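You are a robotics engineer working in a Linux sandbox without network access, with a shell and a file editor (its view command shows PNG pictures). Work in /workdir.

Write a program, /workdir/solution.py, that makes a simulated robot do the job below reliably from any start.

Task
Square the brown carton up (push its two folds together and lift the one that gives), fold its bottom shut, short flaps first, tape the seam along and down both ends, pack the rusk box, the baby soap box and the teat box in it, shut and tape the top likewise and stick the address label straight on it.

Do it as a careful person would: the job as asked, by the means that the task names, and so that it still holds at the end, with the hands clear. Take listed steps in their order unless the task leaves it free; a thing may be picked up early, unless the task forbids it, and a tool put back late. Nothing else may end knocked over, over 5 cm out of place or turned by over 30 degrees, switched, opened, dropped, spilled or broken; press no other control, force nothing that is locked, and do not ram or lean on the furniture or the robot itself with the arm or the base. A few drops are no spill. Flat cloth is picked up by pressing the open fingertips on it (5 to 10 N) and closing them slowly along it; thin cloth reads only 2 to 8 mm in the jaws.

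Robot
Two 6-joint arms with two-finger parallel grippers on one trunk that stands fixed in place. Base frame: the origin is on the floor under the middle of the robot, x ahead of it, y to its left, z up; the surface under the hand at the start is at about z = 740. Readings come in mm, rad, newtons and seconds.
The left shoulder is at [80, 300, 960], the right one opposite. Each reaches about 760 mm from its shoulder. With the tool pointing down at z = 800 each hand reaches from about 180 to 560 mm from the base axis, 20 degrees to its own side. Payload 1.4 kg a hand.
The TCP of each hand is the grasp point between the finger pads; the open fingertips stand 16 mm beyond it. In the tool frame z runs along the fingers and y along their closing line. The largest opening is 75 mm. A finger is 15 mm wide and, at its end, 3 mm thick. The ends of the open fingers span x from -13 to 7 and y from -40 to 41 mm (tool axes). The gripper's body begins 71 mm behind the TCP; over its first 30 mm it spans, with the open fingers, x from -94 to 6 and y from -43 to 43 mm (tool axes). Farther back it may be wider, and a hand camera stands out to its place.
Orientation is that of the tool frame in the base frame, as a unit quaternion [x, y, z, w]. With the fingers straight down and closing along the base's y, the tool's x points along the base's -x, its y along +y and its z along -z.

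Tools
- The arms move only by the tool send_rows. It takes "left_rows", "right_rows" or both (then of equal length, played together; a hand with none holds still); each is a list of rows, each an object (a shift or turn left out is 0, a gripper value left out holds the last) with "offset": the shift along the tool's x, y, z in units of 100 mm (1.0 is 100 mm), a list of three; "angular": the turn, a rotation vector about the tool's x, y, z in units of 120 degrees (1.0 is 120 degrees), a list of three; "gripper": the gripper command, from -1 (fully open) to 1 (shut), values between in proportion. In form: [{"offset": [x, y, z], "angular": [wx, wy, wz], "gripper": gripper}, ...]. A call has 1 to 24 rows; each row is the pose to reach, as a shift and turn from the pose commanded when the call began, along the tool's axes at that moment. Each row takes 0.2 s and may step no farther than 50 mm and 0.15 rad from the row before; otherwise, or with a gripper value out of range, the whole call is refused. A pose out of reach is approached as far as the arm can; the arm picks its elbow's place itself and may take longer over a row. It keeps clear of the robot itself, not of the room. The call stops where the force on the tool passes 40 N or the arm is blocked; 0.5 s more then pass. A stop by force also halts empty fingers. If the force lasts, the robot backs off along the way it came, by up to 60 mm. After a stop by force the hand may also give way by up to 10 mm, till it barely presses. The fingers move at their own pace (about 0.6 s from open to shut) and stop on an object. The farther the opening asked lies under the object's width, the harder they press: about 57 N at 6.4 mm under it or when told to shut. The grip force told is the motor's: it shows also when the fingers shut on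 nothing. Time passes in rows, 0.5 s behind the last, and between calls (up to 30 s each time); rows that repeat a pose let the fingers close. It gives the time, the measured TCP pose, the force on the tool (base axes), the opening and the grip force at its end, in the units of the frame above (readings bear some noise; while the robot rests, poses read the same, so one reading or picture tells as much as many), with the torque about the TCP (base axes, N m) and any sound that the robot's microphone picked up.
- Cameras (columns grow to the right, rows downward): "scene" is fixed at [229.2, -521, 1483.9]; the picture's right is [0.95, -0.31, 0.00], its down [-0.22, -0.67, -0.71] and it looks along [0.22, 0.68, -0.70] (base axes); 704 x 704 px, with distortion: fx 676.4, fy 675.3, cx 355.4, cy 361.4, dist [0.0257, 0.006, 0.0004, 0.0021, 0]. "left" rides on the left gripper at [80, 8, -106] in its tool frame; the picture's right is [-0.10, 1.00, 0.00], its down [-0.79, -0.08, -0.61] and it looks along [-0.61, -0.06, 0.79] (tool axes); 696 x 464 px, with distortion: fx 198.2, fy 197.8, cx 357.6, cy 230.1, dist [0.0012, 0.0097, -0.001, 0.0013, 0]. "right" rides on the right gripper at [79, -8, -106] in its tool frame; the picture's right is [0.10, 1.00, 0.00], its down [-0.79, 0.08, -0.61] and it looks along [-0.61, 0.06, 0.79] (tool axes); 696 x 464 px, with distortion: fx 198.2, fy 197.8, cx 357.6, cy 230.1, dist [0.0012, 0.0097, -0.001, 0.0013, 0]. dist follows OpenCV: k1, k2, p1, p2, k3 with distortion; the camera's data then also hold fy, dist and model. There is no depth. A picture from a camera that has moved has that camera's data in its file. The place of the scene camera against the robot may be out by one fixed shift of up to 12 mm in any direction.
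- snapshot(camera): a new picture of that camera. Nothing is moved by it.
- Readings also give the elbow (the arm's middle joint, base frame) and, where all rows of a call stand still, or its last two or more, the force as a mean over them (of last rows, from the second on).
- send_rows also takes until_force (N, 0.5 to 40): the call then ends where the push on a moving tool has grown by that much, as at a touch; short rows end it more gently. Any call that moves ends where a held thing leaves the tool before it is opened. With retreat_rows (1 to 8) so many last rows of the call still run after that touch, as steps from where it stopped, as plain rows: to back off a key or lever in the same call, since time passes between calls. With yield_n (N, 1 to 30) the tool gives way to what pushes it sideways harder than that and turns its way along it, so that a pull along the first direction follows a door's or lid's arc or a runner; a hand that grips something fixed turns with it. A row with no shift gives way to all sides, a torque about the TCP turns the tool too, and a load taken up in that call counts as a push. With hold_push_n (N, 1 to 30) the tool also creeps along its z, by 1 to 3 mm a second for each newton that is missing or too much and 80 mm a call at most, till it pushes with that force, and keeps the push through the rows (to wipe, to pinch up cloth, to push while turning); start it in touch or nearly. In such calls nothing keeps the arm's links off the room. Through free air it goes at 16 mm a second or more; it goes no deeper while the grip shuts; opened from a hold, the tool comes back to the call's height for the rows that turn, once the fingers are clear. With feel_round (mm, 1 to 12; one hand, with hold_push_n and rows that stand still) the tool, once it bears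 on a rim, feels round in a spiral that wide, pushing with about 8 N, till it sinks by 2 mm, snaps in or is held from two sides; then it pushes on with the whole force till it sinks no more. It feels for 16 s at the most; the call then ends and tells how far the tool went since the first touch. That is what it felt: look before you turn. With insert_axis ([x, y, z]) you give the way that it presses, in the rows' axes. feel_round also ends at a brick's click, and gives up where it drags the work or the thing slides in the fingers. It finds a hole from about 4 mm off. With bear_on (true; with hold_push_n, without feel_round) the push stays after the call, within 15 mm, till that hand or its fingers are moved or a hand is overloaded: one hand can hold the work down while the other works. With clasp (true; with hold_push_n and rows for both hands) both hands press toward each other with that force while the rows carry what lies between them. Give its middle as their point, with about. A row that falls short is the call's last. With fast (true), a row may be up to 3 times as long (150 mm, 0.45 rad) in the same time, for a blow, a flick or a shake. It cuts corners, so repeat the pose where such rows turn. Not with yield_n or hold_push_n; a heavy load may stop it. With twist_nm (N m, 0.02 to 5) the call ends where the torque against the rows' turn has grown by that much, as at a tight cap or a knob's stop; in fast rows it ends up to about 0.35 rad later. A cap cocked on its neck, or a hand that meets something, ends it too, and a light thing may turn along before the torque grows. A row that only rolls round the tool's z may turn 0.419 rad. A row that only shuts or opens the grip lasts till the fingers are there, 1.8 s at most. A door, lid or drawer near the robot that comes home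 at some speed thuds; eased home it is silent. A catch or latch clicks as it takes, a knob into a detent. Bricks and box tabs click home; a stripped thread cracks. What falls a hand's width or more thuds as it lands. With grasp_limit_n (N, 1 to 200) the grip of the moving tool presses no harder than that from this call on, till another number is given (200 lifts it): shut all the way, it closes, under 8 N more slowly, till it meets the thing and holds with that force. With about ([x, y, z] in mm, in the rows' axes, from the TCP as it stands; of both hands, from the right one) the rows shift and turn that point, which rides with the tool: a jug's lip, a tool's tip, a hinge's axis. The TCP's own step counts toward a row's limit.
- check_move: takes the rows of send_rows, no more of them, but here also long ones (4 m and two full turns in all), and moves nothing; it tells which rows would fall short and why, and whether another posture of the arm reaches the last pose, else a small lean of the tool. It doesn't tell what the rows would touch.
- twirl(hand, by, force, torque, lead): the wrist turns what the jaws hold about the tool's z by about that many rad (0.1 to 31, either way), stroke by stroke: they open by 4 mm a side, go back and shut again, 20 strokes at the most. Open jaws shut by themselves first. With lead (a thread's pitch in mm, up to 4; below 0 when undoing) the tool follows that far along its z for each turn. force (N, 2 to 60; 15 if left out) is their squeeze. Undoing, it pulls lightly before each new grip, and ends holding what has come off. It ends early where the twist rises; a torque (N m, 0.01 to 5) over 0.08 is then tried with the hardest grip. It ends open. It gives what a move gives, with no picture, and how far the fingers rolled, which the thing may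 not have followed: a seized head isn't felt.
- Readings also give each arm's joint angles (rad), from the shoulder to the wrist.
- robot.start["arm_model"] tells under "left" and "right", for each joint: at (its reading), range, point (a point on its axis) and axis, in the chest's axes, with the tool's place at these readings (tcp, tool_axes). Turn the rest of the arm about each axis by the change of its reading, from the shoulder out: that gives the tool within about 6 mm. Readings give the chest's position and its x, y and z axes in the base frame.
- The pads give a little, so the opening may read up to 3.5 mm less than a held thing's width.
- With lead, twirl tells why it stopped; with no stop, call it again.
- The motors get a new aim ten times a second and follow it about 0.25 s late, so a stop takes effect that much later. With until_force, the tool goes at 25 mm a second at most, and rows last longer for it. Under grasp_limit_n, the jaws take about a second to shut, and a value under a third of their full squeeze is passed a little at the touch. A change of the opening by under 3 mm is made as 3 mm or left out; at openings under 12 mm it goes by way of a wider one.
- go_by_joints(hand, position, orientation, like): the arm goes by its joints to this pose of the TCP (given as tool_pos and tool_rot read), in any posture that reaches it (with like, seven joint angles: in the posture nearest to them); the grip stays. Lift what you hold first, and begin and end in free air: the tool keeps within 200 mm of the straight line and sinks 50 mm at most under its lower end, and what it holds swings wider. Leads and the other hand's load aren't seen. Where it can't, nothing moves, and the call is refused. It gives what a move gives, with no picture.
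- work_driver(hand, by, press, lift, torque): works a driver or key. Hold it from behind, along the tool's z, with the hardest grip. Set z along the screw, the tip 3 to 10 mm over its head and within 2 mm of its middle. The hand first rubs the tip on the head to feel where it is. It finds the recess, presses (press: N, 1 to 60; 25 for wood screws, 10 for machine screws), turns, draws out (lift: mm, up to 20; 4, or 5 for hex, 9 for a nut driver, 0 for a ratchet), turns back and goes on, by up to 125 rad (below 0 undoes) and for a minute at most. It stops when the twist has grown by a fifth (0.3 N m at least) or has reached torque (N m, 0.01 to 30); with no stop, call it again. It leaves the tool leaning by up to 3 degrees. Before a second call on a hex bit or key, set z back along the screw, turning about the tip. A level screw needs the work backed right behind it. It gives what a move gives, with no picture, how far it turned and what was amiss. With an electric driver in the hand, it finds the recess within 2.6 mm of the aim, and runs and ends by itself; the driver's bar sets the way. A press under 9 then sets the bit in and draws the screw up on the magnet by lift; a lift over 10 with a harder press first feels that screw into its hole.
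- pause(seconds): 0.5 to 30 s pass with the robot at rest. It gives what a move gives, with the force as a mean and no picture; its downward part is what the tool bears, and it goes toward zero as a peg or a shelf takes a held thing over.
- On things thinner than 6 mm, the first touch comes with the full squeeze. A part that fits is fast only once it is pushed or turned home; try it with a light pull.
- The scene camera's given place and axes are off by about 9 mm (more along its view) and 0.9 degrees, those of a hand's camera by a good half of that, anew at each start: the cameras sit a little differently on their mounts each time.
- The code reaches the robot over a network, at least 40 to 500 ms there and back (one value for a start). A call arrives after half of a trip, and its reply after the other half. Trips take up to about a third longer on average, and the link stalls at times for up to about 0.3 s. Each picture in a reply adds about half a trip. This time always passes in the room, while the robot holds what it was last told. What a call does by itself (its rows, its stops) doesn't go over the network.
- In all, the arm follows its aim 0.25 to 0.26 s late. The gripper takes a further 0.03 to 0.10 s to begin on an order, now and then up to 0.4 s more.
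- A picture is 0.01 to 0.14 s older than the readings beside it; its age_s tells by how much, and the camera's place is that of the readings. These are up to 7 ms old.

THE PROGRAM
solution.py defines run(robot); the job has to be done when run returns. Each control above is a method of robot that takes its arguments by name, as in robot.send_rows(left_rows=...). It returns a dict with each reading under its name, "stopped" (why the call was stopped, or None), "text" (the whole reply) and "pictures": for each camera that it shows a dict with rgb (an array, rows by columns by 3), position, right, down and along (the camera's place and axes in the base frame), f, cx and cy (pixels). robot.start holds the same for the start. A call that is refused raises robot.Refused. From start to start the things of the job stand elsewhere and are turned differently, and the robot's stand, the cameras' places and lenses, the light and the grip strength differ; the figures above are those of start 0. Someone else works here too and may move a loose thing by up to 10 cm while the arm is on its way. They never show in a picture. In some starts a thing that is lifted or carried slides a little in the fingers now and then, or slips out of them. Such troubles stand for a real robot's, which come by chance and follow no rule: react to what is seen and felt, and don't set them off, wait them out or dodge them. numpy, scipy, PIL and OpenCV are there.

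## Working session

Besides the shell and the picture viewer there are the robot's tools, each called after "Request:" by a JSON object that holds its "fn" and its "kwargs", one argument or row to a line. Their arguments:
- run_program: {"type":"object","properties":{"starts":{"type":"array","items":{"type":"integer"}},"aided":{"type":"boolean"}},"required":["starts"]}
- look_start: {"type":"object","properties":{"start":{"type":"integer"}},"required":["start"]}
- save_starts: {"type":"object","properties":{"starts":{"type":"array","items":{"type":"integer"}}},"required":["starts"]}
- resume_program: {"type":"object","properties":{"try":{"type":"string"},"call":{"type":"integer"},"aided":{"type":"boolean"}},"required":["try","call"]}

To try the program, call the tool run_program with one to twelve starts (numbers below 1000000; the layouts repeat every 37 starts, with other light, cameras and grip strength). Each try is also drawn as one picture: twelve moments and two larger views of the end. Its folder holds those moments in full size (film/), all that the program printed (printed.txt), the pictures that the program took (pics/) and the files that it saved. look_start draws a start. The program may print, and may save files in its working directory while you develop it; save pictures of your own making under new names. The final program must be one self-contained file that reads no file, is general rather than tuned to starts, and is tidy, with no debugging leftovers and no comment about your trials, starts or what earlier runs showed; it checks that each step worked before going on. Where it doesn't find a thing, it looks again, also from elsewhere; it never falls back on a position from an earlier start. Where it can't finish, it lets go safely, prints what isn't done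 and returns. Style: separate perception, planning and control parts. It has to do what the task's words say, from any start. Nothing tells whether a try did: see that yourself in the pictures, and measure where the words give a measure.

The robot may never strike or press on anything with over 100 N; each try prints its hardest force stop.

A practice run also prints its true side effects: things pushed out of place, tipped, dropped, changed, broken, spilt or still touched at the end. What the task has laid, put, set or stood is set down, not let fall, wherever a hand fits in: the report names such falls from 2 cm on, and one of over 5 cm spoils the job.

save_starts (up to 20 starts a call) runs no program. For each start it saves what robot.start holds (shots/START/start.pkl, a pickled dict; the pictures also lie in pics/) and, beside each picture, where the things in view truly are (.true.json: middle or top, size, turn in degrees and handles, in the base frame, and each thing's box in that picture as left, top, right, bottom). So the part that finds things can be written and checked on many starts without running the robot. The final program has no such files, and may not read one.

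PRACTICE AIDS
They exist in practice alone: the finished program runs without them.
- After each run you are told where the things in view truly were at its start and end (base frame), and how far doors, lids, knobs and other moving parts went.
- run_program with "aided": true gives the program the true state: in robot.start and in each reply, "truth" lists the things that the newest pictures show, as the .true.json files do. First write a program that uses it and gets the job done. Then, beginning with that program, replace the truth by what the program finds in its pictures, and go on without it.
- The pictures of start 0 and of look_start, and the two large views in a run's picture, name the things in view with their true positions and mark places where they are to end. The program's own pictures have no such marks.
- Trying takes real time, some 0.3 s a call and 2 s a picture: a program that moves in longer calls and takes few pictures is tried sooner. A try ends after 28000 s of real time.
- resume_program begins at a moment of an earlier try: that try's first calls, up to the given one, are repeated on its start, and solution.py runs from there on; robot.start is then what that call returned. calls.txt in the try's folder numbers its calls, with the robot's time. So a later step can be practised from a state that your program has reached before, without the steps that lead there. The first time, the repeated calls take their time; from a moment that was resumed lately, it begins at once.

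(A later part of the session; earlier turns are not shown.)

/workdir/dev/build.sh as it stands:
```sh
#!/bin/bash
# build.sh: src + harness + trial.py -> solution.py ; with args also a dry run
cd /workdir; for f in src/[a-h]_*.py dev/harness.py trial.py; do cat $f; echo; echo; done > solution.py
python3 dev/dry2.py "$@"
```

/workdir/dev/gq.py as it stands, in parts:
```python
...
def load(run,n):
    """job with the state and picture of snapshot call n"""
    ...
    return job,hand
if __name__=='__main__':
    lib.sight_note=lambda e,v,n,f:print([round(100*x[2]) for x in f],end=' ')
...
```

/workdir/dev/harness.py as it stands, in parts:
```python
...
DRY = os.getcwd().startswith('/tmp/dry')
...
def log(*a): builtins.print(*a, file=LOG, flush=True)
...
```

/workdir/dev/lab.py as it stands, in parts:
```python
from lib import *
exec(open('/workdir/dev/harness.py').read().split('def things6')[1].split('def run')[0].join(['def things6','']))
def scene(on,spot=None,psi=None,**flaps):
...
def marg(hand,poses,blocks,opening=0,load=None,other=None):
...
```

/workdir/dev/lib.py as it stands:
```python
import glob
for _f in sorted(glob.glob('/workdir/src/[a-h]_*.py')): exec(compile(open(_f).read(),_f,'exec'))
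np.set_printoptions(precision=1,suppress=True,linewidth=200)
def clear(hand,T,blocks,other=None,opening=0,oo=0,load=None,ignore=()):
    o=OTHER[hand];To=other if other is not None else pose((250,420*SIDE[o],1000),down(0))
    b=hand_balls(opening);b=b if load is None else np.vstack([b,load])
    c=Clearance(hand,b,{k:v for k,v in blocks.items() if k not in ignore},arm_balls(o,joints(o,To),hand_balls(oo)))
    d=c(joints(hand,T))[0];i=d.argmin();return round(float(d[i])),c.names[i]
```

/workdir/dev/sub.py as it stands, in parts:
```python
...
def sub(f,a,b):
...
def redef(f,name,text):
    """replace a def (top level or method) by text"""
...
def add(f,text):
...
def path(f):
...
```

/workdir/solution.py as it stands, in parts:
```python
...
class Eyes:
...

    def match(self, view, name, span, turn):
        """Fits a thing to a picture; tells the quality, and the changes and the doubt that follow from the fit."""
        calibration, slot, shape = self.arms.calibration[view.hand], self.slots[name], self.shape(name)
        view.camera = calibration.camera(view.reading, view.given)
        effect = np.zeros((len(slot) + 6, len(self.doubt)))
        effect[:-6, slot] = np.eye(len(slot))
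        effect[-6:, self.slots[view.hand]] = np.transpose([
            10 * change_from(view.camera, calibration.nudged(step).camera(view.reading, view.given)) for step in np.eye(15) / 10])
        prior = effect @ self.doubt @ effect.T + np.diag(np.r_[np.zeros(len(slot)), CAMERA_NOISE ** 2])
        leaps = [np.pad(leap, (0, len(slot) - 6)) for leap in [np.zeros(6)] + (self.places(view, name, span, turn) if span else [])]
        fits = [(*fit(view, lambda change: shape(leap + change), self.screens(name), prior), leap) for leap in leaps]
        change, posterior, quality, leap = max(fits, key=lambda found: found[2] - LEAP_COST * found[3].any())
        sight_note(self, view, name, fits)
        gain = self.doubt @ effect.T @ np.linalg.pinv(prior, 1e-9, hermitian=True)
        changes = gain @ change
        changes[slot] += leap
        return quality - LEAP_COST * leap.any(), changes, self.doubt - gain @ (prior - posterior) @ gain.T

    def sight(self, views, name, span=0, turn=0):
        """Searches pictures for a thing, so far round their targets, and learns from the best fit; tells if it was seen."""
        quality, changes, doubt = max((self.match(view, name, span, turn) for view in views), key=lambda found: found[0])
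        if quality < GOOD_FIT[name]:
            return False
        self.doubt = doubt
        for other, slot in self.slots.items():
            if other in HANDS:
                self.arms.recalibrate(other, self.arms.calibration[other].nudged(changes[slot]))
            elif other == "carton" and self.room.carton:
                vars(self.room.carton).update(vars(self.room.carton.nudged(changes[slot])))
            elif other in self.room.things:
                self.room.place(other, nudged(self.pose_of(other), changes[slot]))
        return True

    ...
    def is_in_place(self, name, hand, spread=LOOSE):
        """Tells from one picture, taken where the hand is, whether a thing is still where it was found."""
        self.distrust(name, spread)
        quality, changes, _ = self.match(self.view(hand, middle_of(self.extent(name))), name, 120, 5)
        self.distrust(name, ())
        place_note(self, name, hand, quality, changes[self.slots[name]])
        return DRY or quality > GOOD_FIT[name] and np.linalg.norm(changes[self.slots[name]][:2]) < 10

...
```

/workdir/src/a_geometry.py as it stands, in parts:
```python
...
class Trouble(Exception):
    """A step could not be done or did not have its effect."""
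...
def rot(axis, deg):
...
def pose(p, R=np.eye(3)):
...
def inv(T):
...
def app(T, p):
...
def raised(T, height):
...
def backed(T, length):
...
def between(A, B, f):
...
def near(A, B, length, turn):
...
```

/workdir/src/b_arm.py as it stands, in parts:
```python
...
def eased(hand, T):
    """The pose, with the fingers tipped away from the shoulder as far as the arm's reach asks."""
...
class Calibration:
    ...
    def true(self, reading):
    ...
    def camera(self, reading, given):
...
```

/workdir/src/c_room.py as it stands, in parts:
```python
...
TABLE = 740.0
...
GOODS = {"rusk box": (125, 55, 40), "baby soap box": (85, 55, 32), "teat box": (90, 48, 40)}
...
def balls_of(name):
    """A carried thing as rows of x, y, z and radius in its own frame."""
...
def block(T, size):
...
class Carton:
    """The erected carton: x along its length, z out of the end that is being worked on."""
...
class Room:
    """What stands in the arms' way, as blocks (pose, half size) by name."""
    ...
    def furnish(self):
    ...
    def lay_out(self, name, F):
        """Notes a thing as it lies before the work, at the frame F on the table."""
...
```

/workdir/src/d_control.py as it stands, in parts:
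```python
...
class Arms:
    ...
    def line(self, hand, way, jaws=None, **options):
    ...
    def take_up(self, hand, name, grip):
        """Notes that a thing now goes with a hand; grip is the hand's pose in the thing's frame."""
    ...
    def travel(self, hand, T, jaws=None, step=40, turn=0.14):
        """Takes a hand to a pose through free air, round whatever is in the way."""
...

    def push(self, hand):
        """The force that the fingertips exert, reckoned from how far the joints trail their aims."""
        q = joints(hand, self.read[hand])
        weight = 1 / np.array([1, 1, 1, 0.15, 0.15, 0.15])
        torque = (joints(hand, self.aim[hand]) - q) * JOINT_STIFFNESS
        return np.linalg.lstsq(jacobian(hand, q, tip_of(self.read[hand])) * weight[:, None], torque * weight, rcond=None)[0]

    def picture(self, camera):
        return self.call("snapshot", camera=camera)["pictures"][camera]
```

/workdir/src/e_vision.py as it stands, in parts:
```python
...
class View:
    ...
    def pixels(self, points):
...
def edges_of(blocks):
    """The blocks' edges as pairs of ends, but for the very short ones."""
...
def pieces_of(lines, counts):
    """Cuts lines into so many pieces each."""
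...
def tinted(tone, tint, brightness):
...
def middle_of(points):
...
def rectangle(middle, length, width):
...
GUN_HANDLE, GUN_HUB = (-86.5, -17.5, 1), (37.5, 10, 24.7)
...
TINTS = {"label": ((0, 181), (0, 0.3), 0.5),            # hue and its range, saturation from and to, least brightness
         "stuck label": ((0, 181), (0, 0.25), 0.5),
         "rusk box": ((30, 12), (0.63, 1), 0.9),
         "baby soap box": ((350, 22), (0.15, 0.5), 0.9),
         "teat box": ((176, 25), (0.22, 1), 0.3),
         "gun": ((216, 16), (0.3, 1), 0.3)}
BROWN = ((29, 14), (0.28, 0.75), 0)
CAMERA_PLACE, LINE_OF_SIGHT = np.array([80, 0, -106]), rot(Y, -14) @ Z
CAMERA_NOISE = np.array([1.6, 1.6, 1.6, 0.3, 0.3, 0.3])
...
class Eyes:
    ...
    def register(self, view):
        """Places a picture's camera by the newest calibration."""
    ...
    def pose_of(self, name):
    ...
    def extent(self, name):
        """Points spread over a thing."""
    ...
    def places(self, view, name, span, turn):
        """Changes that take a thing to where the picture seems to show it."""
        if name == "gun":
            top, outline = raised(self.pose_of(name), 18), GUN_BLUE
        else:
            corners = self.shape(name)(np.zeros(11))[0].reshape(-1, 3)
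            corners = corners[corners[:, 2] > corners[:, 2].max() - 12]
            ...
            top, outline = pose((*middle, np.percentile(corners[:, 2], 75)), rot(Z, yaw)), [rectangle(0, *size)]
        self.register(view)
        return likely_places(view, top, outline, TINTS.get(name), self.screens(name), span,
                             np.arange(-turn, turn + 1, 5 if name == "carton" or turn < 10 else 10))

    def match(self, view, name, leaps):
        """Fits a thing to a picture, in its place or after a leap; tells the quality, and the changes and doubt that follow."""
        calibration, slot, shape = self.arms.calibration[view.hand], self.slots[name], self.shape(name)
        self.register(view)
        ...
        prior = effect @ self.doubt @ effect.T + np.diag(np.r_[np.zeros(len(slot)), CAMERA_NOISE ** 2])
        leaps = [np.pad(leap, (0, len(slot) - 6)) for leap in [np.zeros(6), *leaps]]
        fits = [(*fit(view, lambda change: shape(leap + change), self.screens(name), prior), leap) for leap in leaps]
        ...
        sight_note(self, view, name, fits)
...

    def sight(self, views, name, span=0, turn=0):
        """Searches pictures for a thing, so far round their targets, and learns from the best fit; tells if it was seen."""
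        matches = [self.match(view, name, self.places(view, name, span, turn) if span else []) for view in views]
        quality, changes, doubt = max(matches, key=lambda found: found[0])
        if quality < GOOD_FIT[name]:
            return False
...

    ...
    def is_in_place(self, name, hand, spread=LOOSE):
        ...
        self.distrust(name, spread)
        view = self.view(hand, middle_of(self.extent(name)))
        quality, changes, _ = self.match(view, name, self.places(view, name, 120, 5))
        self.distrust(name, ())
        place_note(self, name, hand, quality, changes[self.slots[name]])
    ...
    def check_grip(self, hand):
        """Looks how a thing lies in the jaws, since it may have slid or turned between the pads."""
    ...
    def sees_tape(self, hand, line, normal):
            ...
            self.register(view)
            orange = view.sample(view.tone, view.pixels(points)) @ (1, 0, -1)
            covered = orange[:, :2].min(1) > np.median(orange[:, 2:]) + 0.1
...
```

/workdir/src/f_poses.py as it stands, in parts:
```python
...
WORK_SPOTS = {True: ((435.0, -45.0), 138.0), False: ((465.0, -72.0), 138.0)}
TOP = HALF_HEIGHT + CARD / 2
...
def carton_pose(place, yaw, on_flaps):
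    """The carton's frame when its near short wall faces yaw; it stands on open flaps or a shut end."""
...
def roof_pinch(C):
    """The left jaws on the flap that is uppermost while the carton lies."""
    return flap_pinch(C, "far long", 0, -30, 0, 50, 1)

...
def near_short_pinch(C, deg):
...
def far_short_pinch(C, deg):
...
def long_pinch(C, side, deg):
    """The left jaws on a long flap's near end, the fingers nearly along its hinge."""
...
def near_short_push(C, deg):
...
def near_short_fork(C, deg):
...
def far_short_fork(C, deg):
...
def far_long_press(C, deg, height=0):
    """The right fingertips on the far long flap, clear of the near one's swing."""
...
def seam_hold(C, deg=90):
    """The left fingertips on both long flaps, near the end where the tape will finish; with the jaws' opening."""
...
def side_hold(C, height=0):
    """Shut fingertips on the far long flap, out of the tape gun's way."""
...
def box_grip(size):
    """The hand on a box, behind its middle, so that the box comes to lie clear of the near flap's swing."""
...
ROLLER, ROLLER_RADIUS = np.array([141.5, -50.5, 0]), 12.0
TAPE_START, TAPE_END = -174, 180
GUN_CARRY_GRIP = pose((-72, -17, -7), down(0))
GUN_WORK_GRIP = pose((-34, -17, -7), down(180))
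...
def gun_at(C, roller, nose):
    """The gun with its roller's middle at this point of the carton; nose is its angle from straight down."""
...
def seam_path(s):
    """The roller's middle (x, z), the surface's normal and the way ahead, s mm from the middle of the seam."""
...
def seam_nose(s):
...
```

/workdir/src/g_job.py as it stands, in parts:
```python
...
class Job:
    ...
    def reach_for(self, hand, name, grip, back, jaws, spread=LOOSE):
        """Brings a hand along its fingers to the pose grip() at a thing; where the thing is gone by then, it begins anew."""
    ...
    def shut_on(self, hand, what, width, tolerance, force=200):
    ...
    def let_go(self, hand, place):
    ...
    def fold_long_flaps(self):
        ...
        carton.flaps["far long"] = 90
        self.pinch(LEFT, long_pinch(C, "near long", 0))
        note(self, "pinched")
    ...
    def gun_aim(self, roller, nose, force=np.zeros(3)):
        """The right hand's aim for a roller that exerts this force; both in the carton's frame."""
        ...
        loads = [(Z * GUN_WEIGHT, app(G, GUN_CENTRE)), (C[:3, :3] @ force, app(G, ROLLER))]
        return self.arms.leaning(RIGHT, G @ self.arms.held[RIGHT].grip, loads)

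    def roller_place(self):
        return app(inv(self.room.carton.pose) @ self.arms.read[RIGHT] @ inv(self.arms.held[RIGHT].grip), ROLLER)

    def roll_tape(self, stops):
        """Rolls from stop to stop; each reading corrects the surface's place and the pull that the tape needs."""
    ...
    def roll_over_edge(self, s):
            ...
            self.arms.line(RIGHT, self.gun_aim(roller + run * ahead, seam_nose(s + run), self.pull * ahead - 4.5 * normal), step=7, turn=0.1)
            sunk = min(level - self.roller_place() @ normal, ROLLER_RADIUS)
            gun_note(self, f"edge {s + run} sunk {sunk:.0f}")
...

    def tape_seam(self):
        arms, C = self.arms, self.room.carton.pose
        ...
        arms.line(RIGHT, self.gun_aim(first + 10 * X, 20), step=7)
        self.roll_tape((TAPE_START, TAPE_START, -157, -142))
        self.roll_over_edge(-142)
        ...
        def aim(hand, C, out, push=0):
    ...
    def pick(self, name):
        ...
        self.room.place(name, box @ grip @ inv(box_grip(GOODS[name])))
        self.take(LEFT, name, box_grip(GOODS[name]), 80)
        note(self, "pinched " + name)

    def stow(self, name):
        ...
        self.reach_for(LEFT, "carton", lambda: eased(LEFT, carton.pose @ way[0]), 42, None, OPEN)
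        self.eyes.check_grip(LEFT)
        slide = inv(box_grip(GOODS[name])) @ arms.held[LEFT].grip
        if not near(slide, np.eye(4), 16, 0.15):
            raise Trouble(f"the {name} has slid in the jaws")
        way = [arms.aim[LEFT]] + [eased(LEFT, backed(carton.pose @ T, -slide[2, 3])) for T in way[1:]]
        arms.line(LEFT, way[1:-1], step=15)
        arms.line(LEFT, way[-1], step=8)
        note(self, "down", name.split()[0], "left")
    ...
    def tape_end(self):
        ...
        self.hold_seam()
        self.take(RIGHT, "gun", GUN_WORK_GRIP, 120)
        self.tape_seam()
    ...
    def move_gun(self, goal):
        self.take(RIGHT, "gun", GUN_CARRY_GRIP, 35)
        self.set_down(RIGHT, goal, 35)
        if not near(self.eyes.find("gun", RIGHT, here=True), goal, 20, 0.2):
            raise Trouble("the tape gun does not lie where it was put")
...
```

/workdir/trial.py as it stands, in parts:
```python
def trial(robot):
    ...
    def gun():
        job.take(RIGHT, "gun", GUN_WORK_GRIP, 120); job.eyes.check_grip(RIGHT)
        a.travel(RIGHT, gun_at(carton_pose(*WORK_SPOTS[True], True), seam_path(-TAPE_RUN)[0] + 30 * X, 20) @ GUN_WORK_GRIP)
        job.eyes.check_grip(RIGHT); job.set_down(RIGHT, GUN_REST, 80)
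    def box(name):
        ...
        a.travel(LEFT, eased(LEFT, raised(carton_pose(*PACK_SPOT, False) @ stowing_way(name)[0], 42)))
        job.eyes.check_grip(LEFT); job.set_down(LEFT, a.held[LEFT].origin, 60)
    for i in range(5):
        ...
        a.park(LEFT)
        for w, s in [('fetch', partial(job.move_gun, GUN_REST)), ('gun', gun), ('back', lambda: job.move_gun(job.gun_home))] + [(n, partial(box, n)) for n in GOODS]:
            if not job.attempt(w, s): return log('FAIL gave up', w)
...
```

View /workdir/m1.png

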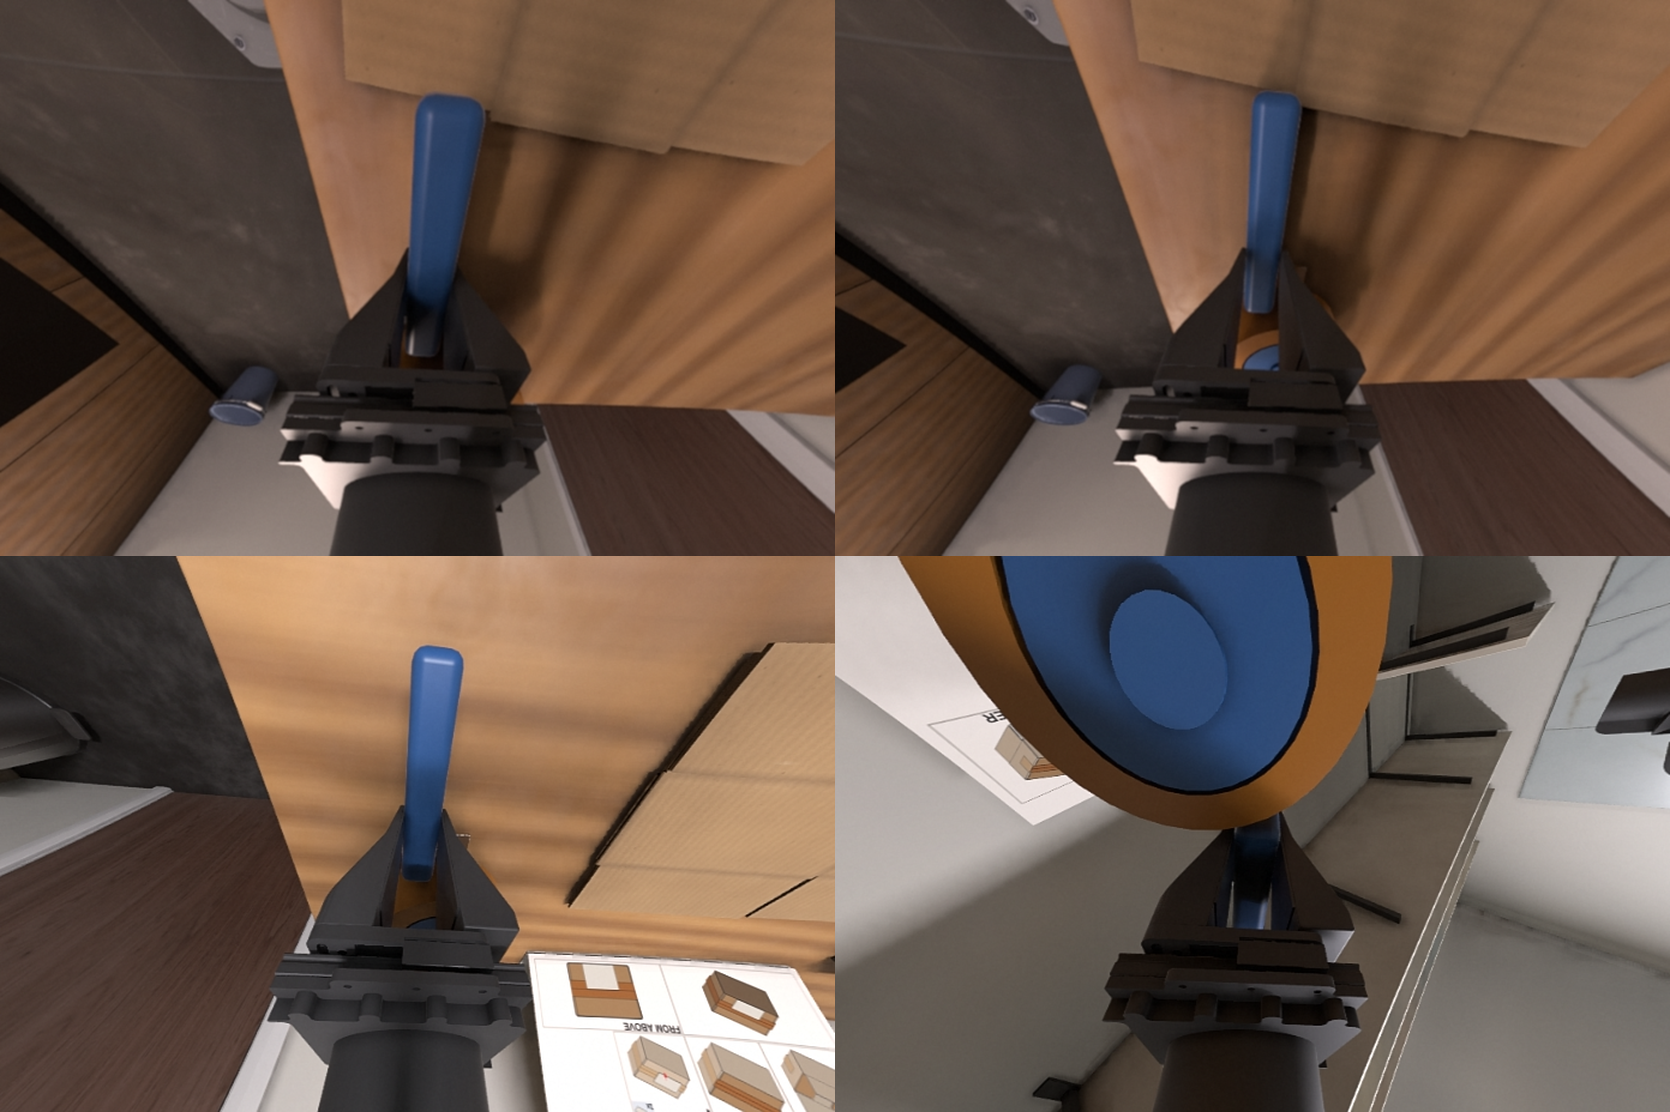

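```bash
cd /workdir && cat > /tmp/a.py <<'E'
import sys,re; sys.path.insert(0,'/workdir/dev')
from lib import *
def sil(f):
    rgb=cv2.imread(f)[:,:,::-1];tone=cv2.GaussianBlur(np.log(rgb.astype(np.float32)+20),(0,0),.7)
    m=tinted(tone,TINTS['gun'],60)
    n,lab=cv2.connectedComponents(m.astype(np.uint8));return lab==1+np.bincount(lab.ravel())[1:].argmax()
out=[]
for s in (10,11,47,48):
    d=f'/workdir/runs/087_start{s}';N=[int(m) for m in re.findall(r'@(\d+) grip gun',open(d+'/log.txt').read())]
    for i in range(len(N)-2):
        if N[i+2]-N[i]<=5:
            A=[sil(f'{d}/v/{n}.png') for n in N[i:i+3]];print(s,N[i],A[0].sum(),[round((A[0]&B).sum()/(A[0]|B).sum(),2).item() for B in A[1:]],end=' | ')
    print();out.append(np.stack(A,-1)*255)
cv2.imwrite('/workdir/m.png',cv2.resize(np.hstack(out).astype(np.uint8),None,fx=.45,fy=.45))
E
python3 /tmp/a.py
```

```text
10 64 39667 [0.82, 1.0] | 10 186 39899 [0.82, 1.0] | 10 276 39518 [0.82, 1.0] | 10 364 39540 [0.82, 1.0] | 10 453 39313 [0.82, 1.0] | 
11 85 40232 [0.99, 1.0] | 11 204 40242 [0.99, 1.0] | 11 305 41490 [0.99, 1.0] | 11 392 40314 [0.99, 1.0] | 11 478 40198 [0.99, 1.0] | 
47 102 41155 [0.87, 0.99] | 47 193 41971 [0.87, 1.0] | 47 281 41191 [0.87, 1.0] | 47 369 41347 [0.86, 0.99] | 47 458 42444 [0.87, 1.0] | 
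48 64 37806 [0.94, 1.0] | 48 162 37792 [0.95, 1.0] | 48 251 37866 [0.95, 1.0] | 48 340 38027 [0.95, 1.0] | 
```

View /workdir/m.png

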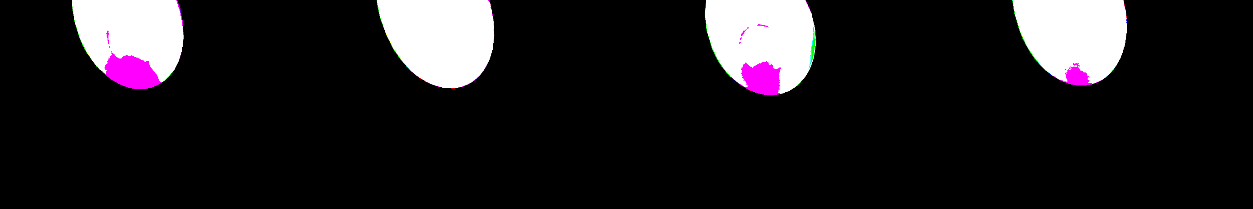

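```bash
cd /workdir && sed -i 's/m=tinted(tone,TINTS\[.gun.\],60)/m=tone@(-1,0,1)>TH/; s/return lab==1+np.bincount(lab.ravel())\[1:\].argmax()/return lab==lab[80,280]/; s/^out=\[\]/out=[];TH=float(sys.argv[1])/; s/for i in range(len(N)-2)/for i in range(8)/' /tmp/a.py; for t in -0.1 0 0.1; do python3 /tmp/a.py $t | cut -c1-60; done; python3 -c "
import cv2
for f in ('087_start10/v/66','087_start47/v/104','087_start11/v/87'): print(cv2.imread('/workdir/runs/'+f+'.png')[100:240:12,310,::-1].tolist())"
```

```text
10 64 40336 [0.99, 1.0] | 
11 85 40705 [0.99, 1.0] | 
47 102 42279 [0.99, 1.0] | 47 193 43127 [0.99, 1.0] | 
48 64 38350 [0.99, 1.0] | 48 162 38362 [0.99, 1.0] | 
10 64 40194 [0.99, 1.0] | 
11 85 40595 [0.99, 1.0] | 
47 102 42141 [0.99, 1.0] | 47 193 42968 [0.99, 1.0] | 
48 64 38229 [0.99, 1.0] | 48 162 38221 [0.99, 1.0] | 
10 64 40062 [0.96, 1.0] | 
11 85 40452 [0.99, 1.0] | 
47 102 41979 [0.99, 1.0] | 47 193 42815 [0.99, 1.0] | 
48 64 38073 [0.99, 1.0] | 48 162 38085 [0.99, 1.0] | 
[[56, 72, 104], [65, 79, 109], [73, 83, 111], [87, 93, 118], [91, 91, 106], [95, 94, 107], [92, 91, 102], [87, 85, 95], [80, 78, 88], [104, 70, 51], [93, 58, 38], [99, 85, 72]]
[[74, 91, 119], [78, 95, 122], [85, 99, 126], [91, 104, 130], [93, 105, 129], [89, 96, 112], [86, 94, 110], [80, 87, 103], [73, 80, 95], [105, 80, 64], [102, 70, 47], [88, 55, 28]]
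[[54, 85, 133], [56, 86, 134], [54, 85, 134], [55, 86, 134], [42, 66, 102], [42, 65, 101], [39, 57, 87], [36, 52, 75], [34, 47, 64], [77, 46, 21], [76, 44, 19], [116, 104, 94]]
```

```bash
cd /workdir && cat > /tmp/e.py <<'E'
import sys; sys.path.insert(0,'/workdir/dev')
from sub import *
s=open(path('e')).read();open(path('e'),'w').write(re.sub(r'SLIDES = .*\nSWINGS = .*\n','',s))
redef('e','check_grip','''
    def gun_hub(self):
        """The pixels that the blue hub of the held tape gun fills in the right hand's camera."""
        hub = app(self.arms.read[RIGHT] @ inv(self.arms.held[RIGHT].grip), GUN_HUB)
        view = self.view(RIGHT, hub)
        patches = cv2.connectedComponents((view.tone @ ORANGE < 0.05).astype(np.uint8))[1]
        column, row = view.pixels(hub).astype(int)
        return patches == patches[row, column]
''')
sub('e','@ (1, 0, -1)','@ ORANGE')
sub('e','CAMERA_PLACE, LINE_OF','ORANGE = (1, 0, -1)\nCAMERA_PLACE, LINE_OF')
# back to the simpler match
sub('e','def match(self, view, name, leaps):','def match(self, view, name, span, turn):')
sub('e','in its place or after a leap; tells the quality, and the changes and doubt that follow.','searching so far round its target; tells the quality, the changes and the doubt left.')
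sub('e','[np.zeros(6), *leaps]]','[np.zeros(6)] + (self.places(view, name, span, turn) if span else [])]')
sub('e','''        self.register(view)
        return likely''','''        return likely''')
sub('e','''        matches = [self.match(view, name, self.places(view, name, span, turn) if span else []) for view in views]
        quality, changes, doubt = max(matches, key=lambda found: found[0])
''','''        quality, changes, doubt = max((self.match(view, name, span, turn) for view in views), key=lambda found: found[0])
''')
sub('e','''        view = self.view(hand, middle_of(self.extent(name)))
        quality, changes, _ = self.match(view, name, self.places(view, name, 120, 5))
''','''        quality, changes, _ = self.match(self.view(hand, middle_of(self.extent(name))), name, 120, 5)
''')
sub('d','''    def push(self, hand):''','''    def lower(self, hand, T):
        """Goes down to T, but no farther than till what the hand holds bears on something."""
        start = self.aim[hand]
        depth = start[2, 3] - T[2, 3]
        for height in [h for h in (40, 32, 24, 16, 8) if h < depth - 4] + [0]:
            self.line(hand, between(T, start, height / depth), step=10)
            if self.read[hand][2, 3] > self.aim[hand][2, 3] + 5:
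                break
        log('lowered', height, round(self.read[hand][2, 3] - self.aim[hand][2, 3], 1))

    def push(self, hand):''')
s=open(path('d')).read();i=s.index('    def push(self');j=s.index('    def picture')
H='/workdir/dev/harness.py'
add(H,'\n'.join(l[4:] for l in s[i:j].split('\n'))+'\nArms.push = push');open(path('d'),'w').write(s[:i]+s[j:])
redef('g','take','''
    def take(self, hand, name, grip):
        """Grips a box or the tape gun."""
        jaws, width, force = (75, GOODS[name][1] - 1, 10) if name in GOODS else (60, 22, 200)
        self.reach_for(hand, name, lambda: self.eyes.pose_of(name) @ grip, 82, jaws)
        self.shut_on(hand, name, width, 4, force)
        self.arms.take_up(hand, name, grip)
''')
redef('g','set_down','''
    def set_down(self, hand, place):
        arms, T = self.arms, place @ self.arms.held[hand].grip
        arms.travel(hand, eased(hand, raised(T, 55)), step=25, turn=0.12)
        arms.lower(hand, T)
        self.let_go(hand, place)
        arms.lift(hand, 80)
''')
sub('d','''    def lower(''','''    def lift(self, hand, height):
        self.line(hand, eased(hand, raised(self.aim[hand], height)), step=15)

    def lower(''')
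sub('g','.origin, 60)','.origin)')
sub('g','''self.take(LEFT, name, box_grip(GOODS[name]), 80)
''','''self.take(LEFT, name, box_grip(GOODS[name]))
        arms.lift(LEFT, 80)
''')
sub('g','''        self.eyes.check_grip(LEFT)
        slide = inv(box_grip(GOODS[name])) @ arms.held[LEFT].grip
        if not near(slide, np.eye(4), 16, 0.15):
            raise Trouble(f"the {name} has slid in the jaws")
        way = [arms.aim[LEFT]] + [eased(LEFT, backed(carton.pose @ T, -slide[2, 3])) for T in way[1:]]
''','''        way = [arms.aim[LEFT]] + [eased(LEFT, carton.pose @ T) for T in way[1:]]
''')
sub('g','arms.line(LEFT, way[-1], step=8)','arms.lower(LEFT, way[-1])')
sub('g','''        self.take(RIGHT, "gun", GUN_CARRY_GRIP, 35)
        self.set_down(RIGHT, goal, 35)
''','''        self.take(RIGHT, "gun", GUN_CARRY_GRIP)
        self.arms.lift(RIGHT, 55)
        self.set_down(RIGHT, goal)
''')
sub('g','self.take(RIGHT, "gun", GUN_WORK_GRIP, 120)','self.bring_gun()')
sub('g','GUN_REST, 80)','GUN_REST)')
s=open(path('g')).read();i=s.index('    def tape_seam');j=s.index('        self.roll_tape((TAPE_START')
open(path('g'),'w').write(s[:i]+'''    def bring_gun(self):
        """Takes the tape gun to where the tape begins, and makes sure that it has not slid in the jaws on the way."""
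        self.gun_offset, self.pull = np.zeros(3), 0.0
        self.take(RIGHT, "gun", GUN_WORK_GRIP)
        before = self.eyes.gun_hub()
        self.arms.lift(RIGHT, 120)
        self.arms.travel(RIGHT, self.gun_aim(seam_path(TAPE_START)[0] + 30 * X, 20))
        self.arms.line(RIGHT, self.gun_aim(seam_path(TAPE_START)[0] + 12 * X, 20), step=7)
        after = self.eyes.gun_hub()
        log('hub', (before & after).sum() / (before | after).sum())
        if not DRY and (before & after).sum() < 0.88 * (before | after).sum():
            raise Trouble("the tape gun has slid in the jaws")

    def tape_seam(self):
        arms, C, last = self.arms, self.room.carton.pose, seam_path(TAPE_END)[0]
'''+s[j:])
sub('g','G @ self.arms.held[RIGHT].grip, loads','G @ GUN_WORK_GRIP, loads')
sub('g','@ inv(self.arms.held[RIGHT].grip), ROLLER','@ inv(GUN_WORK_GRIP), ROLLER')
E
python3 /tmp/e.py; echo 'def trial(robot): stages(begin(robot))' > trial.py; S=11 dev/build.sh | grep -v '^==' | tail -30 | cut -c1-200
```

```text
table 740.0
table 741.0
lowered 0 0.0
hub 0.0
FAIL LinAlgError('SVD did not converge') attempt:1436 tape_end:1800 tape_seam:1686 roll_tape:1645 line:578 lines:572 <genexpr>:572 gap:112 rotvec:60 scipy.spatial.transform._rotation.Rotation.from_mat
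! carry:1537 {'m': 0.03}
dry t 346 cpu 6.1/workdir/solution.py:1663: RuntimeWarning: invalid value encountered in sqrt
  beyond = abs(ahead) @ (END, 0, TOP) + np.sqrt(sunk * (2 * ROLLER_RADIUS - sunk))
numpy/linalg/_linalg.py:2431: RuntimeWarning: invalid value encountered in det
  r = _umath_linalg.det(a, signature=signature)
```

```bash
cd /workdir && sed -i 's/sunk = min(level - self.roller_place() @ normal, ROLLER_RADIUS)/sunk = np.clip(level - self.roller_place() @ normal, 0, ROLLER_RADIUS)/' src/g_job.py; S=11 dev/build.sh | grep -v '^==\|^lower\|^hub\|^table' | tail -30 | cut -c1-200; python3 - <<'E'
import json,glob
for s in (1,15,18,33):
    T={}
    for f in glob.glob(f'/workdir/shots/{s}/pics/*.true.json'):
        d=json.load(open(f))
        for t in (d if isinstance(d,list) else d.get('things',[])): T[t['name']]=t
    print(s,{k[-10:]:([round(x) for x in t.get('centre',[0,0])[:2]],t.get('yaw')) for k,t in T.items() if 'flap' not in k and 'wall' not in k and 'inside' not in k})
E
ls -d runs/*start{1,15,18,33}; python3 dev/mont.py shots/1/pics/000_scene.png shots/33/pics/000_scene.png $(ls runs/*_start1/film/00* | tail -1) $(ls runs/*_start33/film/00* | tail -1) -c 2 -s 0.9
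```

```text
! let_go:1409 {'m': 0.39, 'l:rusk box': -9, 'l:baby soap box': -13, 'l:teat box': -14}
! carry:1537 {'m': 0.03}
! roll_tape:1645 {'m': 0.02, 'r:other arm': 1}
! roll_over_edge:1659 {'m': 0.32, 'r:other arm': -6}
! tape_seam:1696 {'m': 0.05}
! stow:1765 {'m': 0.33, 'l:rusk box': 2}
! stow:1768 {'m': 0.17, 'l:rusk box': -3, 'l:baby soap box': -3, 'l:teat box': -2}
! take_label:1812 {'m': 0.7, 'l:label': 0}
! stick_label:1824 {'m': 0.59, 'l:other arm': 6}
dry t 908 cpu 15.3
1 {'own carton': ([312, -163], -135.0), 'rusk box': ([385, 76], -127.0), 'y soap box': ([467, -15], -135.0), 'teat box': ([554, 120], -138.0), 'ress label': ([573, -92], -135.0), 'on leaflet': ([518, -472], -134.0), 'bel feeder': ([591, -110], -135.0)}
15 {'own carton': ([312, -163], -135.0), 'rusk box': ([395, 68], -137.0), 'y soap box': ([467, -15], -135.0), 'teat box': ([565, 126], 120.0), 'ress label': ([573, -92], -135.0), 'on leaflet': ([532, -455], -136.0), 'bel feeder': ([591, -110], -135.0)}
18 {'own carton': ([312, -163], -135.0), 'rusk box': ([396, 64], -121.0), 'y soap box': ([467, -15], -135.0), 'teat box': ([553, 100], 162.0), 'ress label': ([573, -92], -135.0), 'bel feeder': ([591, -110], -135.0), 'on leaflet': ([492, -481], -134.0)}
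33 {'own carton': ([382, -234], -135.0), 'rusk box': ([457, -5], -136.0), 'y soap box': ([542, -82], -143.0), 'teat box': ([628, 58], -152.0), 'ress label': ([643, -163], -135.0), 'oktop dial': ([550, 522], None)}
runs/080_start1
runs/081_start33ls: cannot access 'runs/*start15': No such file or directory
ls: cannot access 'runs/*start18': No such file or directory
```

View /workdir/m.png

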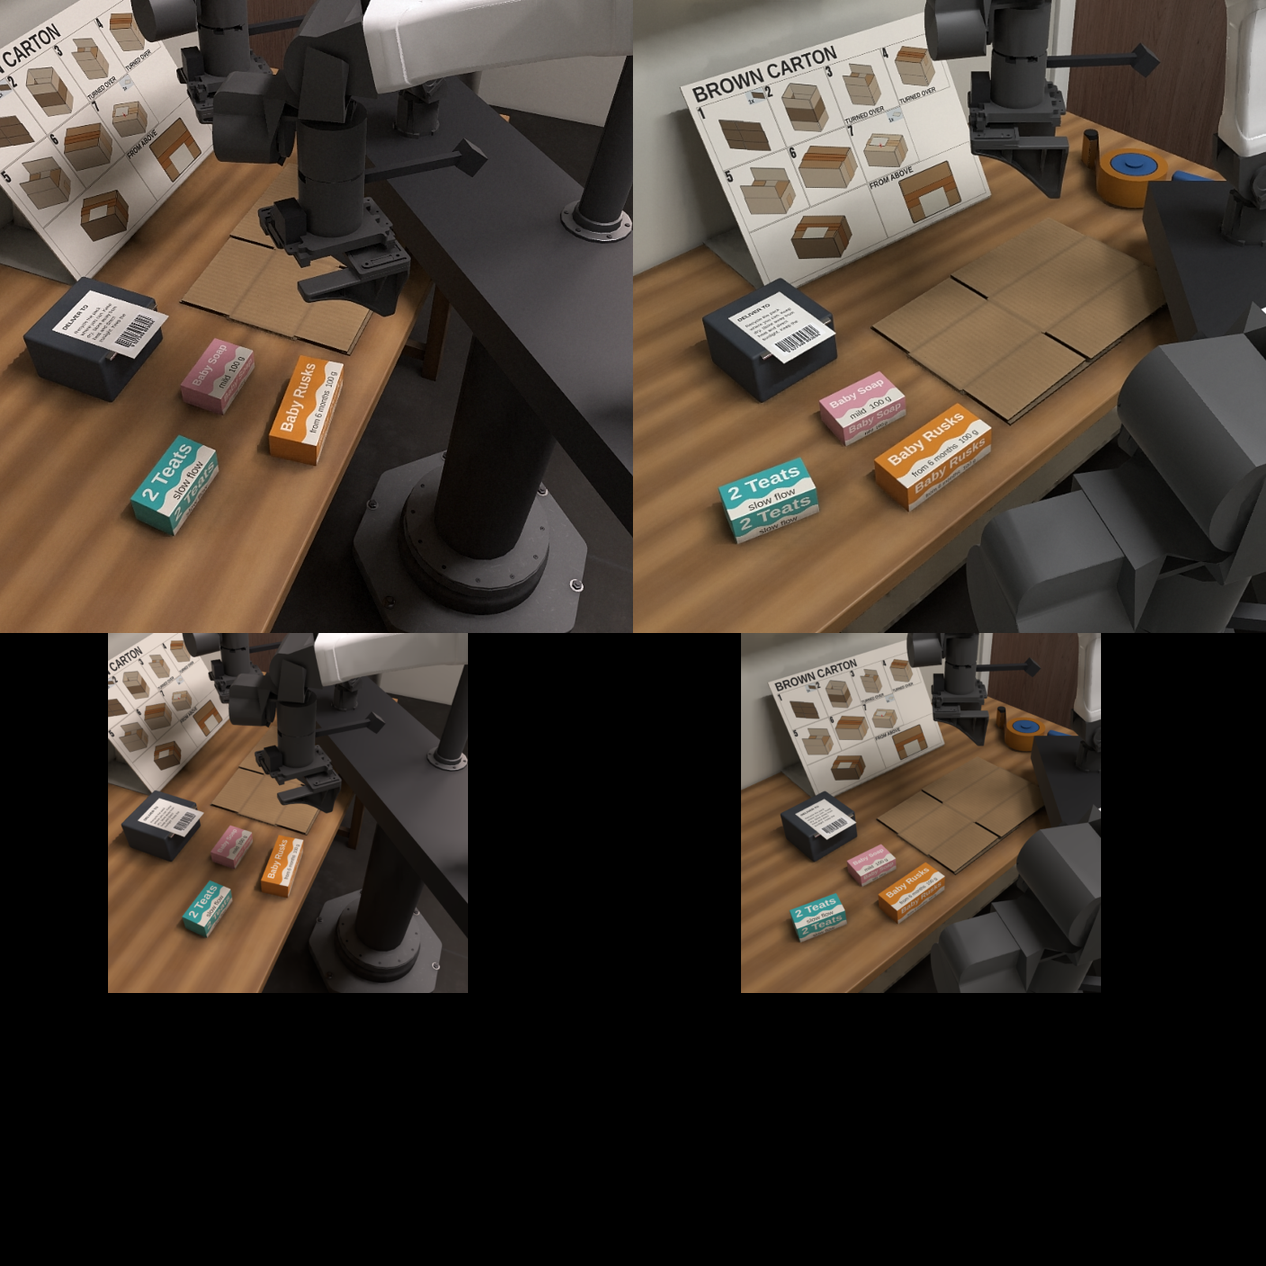

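```bash
cd /workdir && cat > /tmp/x.py <<'E'
import sys,pickle,glob; sys.path.insert(0,'/workdir/dev')
from lab import *
import lib
def room_of(s):
    d=sorted(glob.glob(f'/workdir/runs/08*_start{s}'))[-1];f=sorted(glob.glob(d+'/state_*.pkl') or glob.glob(d+'/st/*.pkl'),key=lambda f:int(re.findall(r'(\d+)\.pkl',f)[0])*(1 if 'state' in f else -1))[0];st=pickle.load(open(f,'rb'))
    r=Room();r.things.update({k:v for k,v in st['things'].items() if k not in r.things});r.furnish();r.carton=Carton(None,0);vars(r.carton).update(st['carton']);return r
gb=balls_of('gun');GB=lambda g:np.c_[app(inv(g),gb[:,:3]),gb[:,3]]
def foot(room,b,ign=()):
    P=pieces_of(edges_of([b]),np.full(len(edges_of([b])),10)).reshape(-1,3);best=(99,'')
    for k,(T,h) in room.things.items():
        if k=='table' or k in ign: continue
        e=abs(app(inv(T),P))-h;best=min(best,(round((np.linalg.norm(np.maximum(e,0),axis=1)+np.minimum(e.max(1),0)).min()),'#'+k))
    return best
def edge(room,P): return round(app(inv(room.things['label'][0]),P)[:,0].min()+320),'edge'
MOV=(*GOODS,'gun','table')
def work(room,C):
    B={k:v for k,v in room.things.items() if k not in MOV};h=C[2,3]-TABLE
    m=min(foot(room,block(C@pose(Z*(TOP-h)/2),(227,157,h+TOP)),MOV),edge(room,app(C,rectangle(0,170,110))))
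    if m[0]<5: return m
    L=[near_short_pinch(C,0),near_short_fork(C,80),near_short_push(C,163),*[long_pinch(C,'far long',d) for d in (0,40,72)],backed(long_pinch(C,'far long',72),40),*[long_pinch(C,'near long',d) for d in (0,40,80)],backed(long_pinch(C,'near long',40),40),seam_hold(C,40)[0],seam_hold(C)[0],side_hold(C)]
    R=[far_short_pinch(C,0),far_short_pinch(C,10),far_short_fork(C,90),far_long_press(C,72,30),far_long_press(C,90)]
    G=[gun_at(C,seam_path(s)[0],seam_nose(s))@GUN_WORK_GRIP for s in (-174,-128,-95,-40,40,105,132,180)]+[gun_at(C,seam_path(-174)[0]+30*X,20)@GUN_WORK_GRIP]+[gun_at(C,seam_path(180)[0]+d,-55)@GUN_WORK_GRIP for d in ((-22,-5,15),(-45,-55,110))]
    return min(m,(lambda a:(a[0],'L'+a[1]))(marg(LEFT,L,B,20)),(lambda a:(a[0],'R'+a[1]))(marg(RIGHT,R,B,20)),(lambda a:(a[0],'G'+a[1]))(marg(RIGHT,G,B,22,GB(GUN_WORK_GRIP))))
def table(f,xs,ys,hs):
    print('     ',*[f'{y:>15}' for y in ys])
    for x in xs:
        print(x,*[(lambda b:f'{b[0][0]:4}{b[0][1][:6]:>7} {b[1]:3}')(max((f(x,y,h),h) for h in hs)) for y in ys])
if __name__=='__main__':
  for on in (True,False):
    print('nominal',[work(room_of(s),carton_pose(*WORK_SPOTS[on],on)) for s in (6,11)])
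    for s in (1,33):
        r=room_of(s);print(s,on);table(lambda x,y,h:work(r,carton_pose((x,y),h,on)),range(350,451,25) if s==1 else range(375,476,25),range(-20,-171,-30),(122,130,138,146))
E
python3 /tmp/x.py
```

```text
nominal [(4, 'LJ4@0'), (4, 'LJ4@0')]
1 True
                  -20             -50             -80            -110            -140            -170
350   -9  Gmast 122    1 #instr 138   -1 #instr 130    1 #instr 130    0 #instr 138    1 #instr 146
375    3 #instr 138   -1 #instr 146   -1 #instr 146    0 #instr 130    1 #instr 130   -2 #instr 146
400   -1 #instr 146    0 #instr 146    0 #instr 146   -1 #instr 130   -1 #instr 122    1 #instr 138
425   -1 #instr 122    0 #instr 138    0 #instr 146   -2 #instr 146    4 #instr 138    3 #instr 122
450   -1 #instr 130    0 #instr 122    0 #instr 138    1 #instr 138    2 #instr 138    1 #instr 138
33 True
                  -20             -50             -80            -110            -140            -170
375  -55   edge 138  -33   edge 138  -12   edge 138    3   edge 146   -2  LJ4@0 122  -21  LJ4@0 122
400  -37   edge 138  -16   edge 138    4   edge 130    7  LJ4@0 122   -7  LJ4@0 122  -42  LJ4@0 122
425  -20   edge 138    2   edge 138   14  LJ4@0 122    3  LJ4@0 122  -16  LJ4@0 122  -52  LJ4@0 122
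450   -2   edge 138   12   edge 122    7 #label 122    3 #label 130    3 #label 146   -1 #feede 146
475   14   edge 130   11 #label 122    3 #label 130    3 #label 146    0 #feede 146    0 #feede 122
nominal [(-3, 'Ginstructions'), (3, 'GJ4@7')]
1 False
                  -20             -50             -80            -110            -140            -170
350  -29  Gmast 130    1 #instr 138   -1 #instr 122   -1 #instr 146   -1 #instr 122    3 #instr 130
375    3 #instr 138   -1 #instr 146   -1 #instr 122   -2 #instr 146    0 #instr 138   -1 #instr 138
400   -1 #instr 130   -2 #instr 146   -2 #instr 138    0 #instr 138    1 #instr 122    1 #instr 138
425   -2 #instr 130   -2 #instr 146    0 #instr 138    0 #instr 130    2 #instr 138    0 #instr 146
450   -2 #instr 146   -1 #instr 138    0 #instr 138   -1 #instr 146    0 #instr 146    1 #instr 130
33 False
                  -20             -50             -80            -110            -140            -170
375  -55   edge 138  -33   edge 138  -12   edge 138    3   edge 146   -4 Lstand 122   -4  GJ4@7 122
400  -37   edge 138  -16   edge 138    4   edge 130    0 Lstand 130    6 Lstand 122   -3  GJ4@7 122
425  -20   edge 138    2   edge 138    1  LJ4@6 130    3  GJ4@7 130    8 Lstand 122   -1  GJ4@7 122
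450   -2   edge 138   -2 Gfeede 138    3 Gfeede 130    2 #label 130    7 #feede 122    1  GJ4@7 122
475   -2  LJ4@6 138  -10 Gfeede 146    2 #label 130    2 #label 146    0 #feede 146    0 #feede 122
```

```bash
cd /workdir && cat dev/dry.py | cut -c1-200 | head -30; python3 - <<'E'
import sys; sys.path.insert(0,'/workdir/dev')
from sub import *
add('/workdir/dev/lab.py','''
def room_of(s):
    import json,glob
    T={}
    for f in glob.glob(f'/workdir/shots/{s}/pics/*.true.json'):
        d=json.load(open(f))
        for t in (d if isinstance(d,list) else d.get('things',[])): T[t['name']]=t
    r=Room();at=lambda t,d=0:pose((*t['centre'][:2],TABLE),rot(Z,t['yaw']+d));F=at(T['brown carton'],90)
    r.lay_out('carton',F);r.lay_out('label',at(T['address label'],90));r.furnish()
    for n in GOODS:
        if n in T: r.lay_out(n,at(T[n]))
    r.lay_out('gun',at(T['blue tape gun']) if 'blue tape gun' in T else F@pose((63,-443,0),rot(Z,12)))
    return r
''')
s=open('/tmp/x.py').read();i=s.index('def room_of');j=s.index('gb=');open('/tmp/x.py','w').write((s[:i]+s[j:]).replace('(1,33)','(1,)').replace('range(-20,-171,-30)','range(10,-171,-30)'))
E
python3 /tmp/x.py;  grep -h 'gun' runs/081_start33/log.txt runs/080_start1/log.txt | head -4
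```

```text
"""dry run: kinematics only. usage: dry.py [run call]"""
import sys,os,pickle,runpy,copy; sys.path.insert(0,'/workdir/dev')
import numpy as np
from kin import *
class Refused(Exception): pass
class Fake:
    Refused=Refused
    def __init__(s,run=None,call=None,start=6):
        s.base=pickle.load(open(f'/workdir/shots/{start}/start.pkl','rb'));s.t=0.0
        s.T={h:pose(s.base[h+'_tool_pos'],Rot.from_quat(s.base[h+'_tool_rot']).as_matrix()) for h in SIDE};s.W={h:75. for h in SIDE}
        import json
        s.truth=json.load(open(f'/workdir/shots/{start}/pics/000_scene.true.json'))['things']+[{'name': 'blue tape gun', 'centre': [414.0, -451.0, 769.0], 'size': [307.0, 125.0, 58.0], 'yaw': -6.0, 't
        if run:
            s.t=float([l.split()[1] for l in open(f'/workdir/runs/{run}/calls.txt') if l.split()[0]==str(call)][0])
            for e in pickle.load(open(f'/workdir/runs/{run}/cmds.pkl','rb')):
                if e[0]<=s.t+.05: s.T={h:T.copy() for h,T in e[1].items()}
        s.start=s.reply();s.low=9
    def reply(s):
        r=dict(s.base,t=s.t,stopped=None,truth=s.truth,text='')
        for h in SIDE:
            r[h+'_tool_pos']=s.T[h][:3,3].tolist();r[h+'_tool_rot']=Rot.from_matrix(s.T[h][:3,:3]).as_quat().tolist();r[h+'_joint angles']=np.insert(ik(h,s.T[h])[0],2,0).tolist();r[h+'_width']=s.W[h]
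        return r
    def send_rows(s,left_rows=None,right_rows=None,**k):
        for h,rows in (('left',left_rows),('right',right_rows)):
            if rows:
                T0=s.T[h]
                for r in rows:
                    s.T[h]=T0@pose(np.array(r.get('offset',[0,0,0]))*100,Rot.from_rotvec(np.array(r.get('angular',[0,0,0]))*np.radians(120)).as_matrix())
                    s.low=min(s.low,margin(h,s.T[h])[0])
                    if 'gripper' in r: s.W[h]=(1-r['gripper'])*37.5
nominal [(4, 'LJ4@0'), (4, 'LJ4@0')]
1 True
                   10             -20             -50             -80            -110            -140            -170
350    2   edge 138   -9  Gmast 122  -13  Gmast 122  -16  Gmast 122  -18  Gmast 122  -23  Gmast 138  -25  Gmast 122
375   -7  Gmast 130   -3  LJ3@6 122    7  Gmast 122    5  Gmast 122    3  Gmast 122   -2  LJ4@0 122  -21  LJ4@0 122
400   -1  LJ3@6 130    3 #label 130    3 #label 146    0 #feede 146    7  LJ4@0 122   -2 #feede 146  -42  LJ4@0 122
425   13  LJ4@9 138    3 #label 138    0 #feede 146  -15 #feede 122    0 #feede 122    4 #feede 130    1 #feede 146
450   10 #feede 138    0 #feede 146  -13 #feede 146  -32 #feede 122  -11 #feede 122    0 #feede 122    4 #feede 130
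nominal [(-1, 'Ginstructions'), (3, 'GJ4@7')]
1 False
                   10             -20             -50             -80            -110            -140            -170
350    2   edge 138  -29  Gmast 130  -36  Gmast 130  -23  LJ4@6 122  -18  Gmast 122  -25  Gmast 122  -25  Gmast 122
375  -25  Gmast 138  -32  Gmast 138    4 #label 138    3 #feede 130   -2 #feede 146   -4 Lstand 122   -4  GJ4@7 122
400  -20  LJ4@6 138    2 #label 130    2 #label 146    0 #feede 146    3 #feede 130   -2 #feede 146   -3  GJ4@7 122
425    2 #label 130    2 #label 138    0 #feede 146  -15 #feede 122    0 #feede 122    4 #feede 130    1 #feede 146
450    3 #feede 146    0 #feede 146  -13 #feede 146  -32 #feede 122  -11 #feede 122    0 #feede 122    4 #feede 130
@12 survey r gun [0,0,0,14,42] [-12,-1,0]-0 
labe[-4,0,0]-0 rusk[-2,1,0]-0 teat[0,-1,0]-0 baby[-2,0,0]0 cart[-3,-1,0]~1 gun[-7,0,0]0
@3 survey l gun [5] NO
@6 survey r gun [7] NO
```

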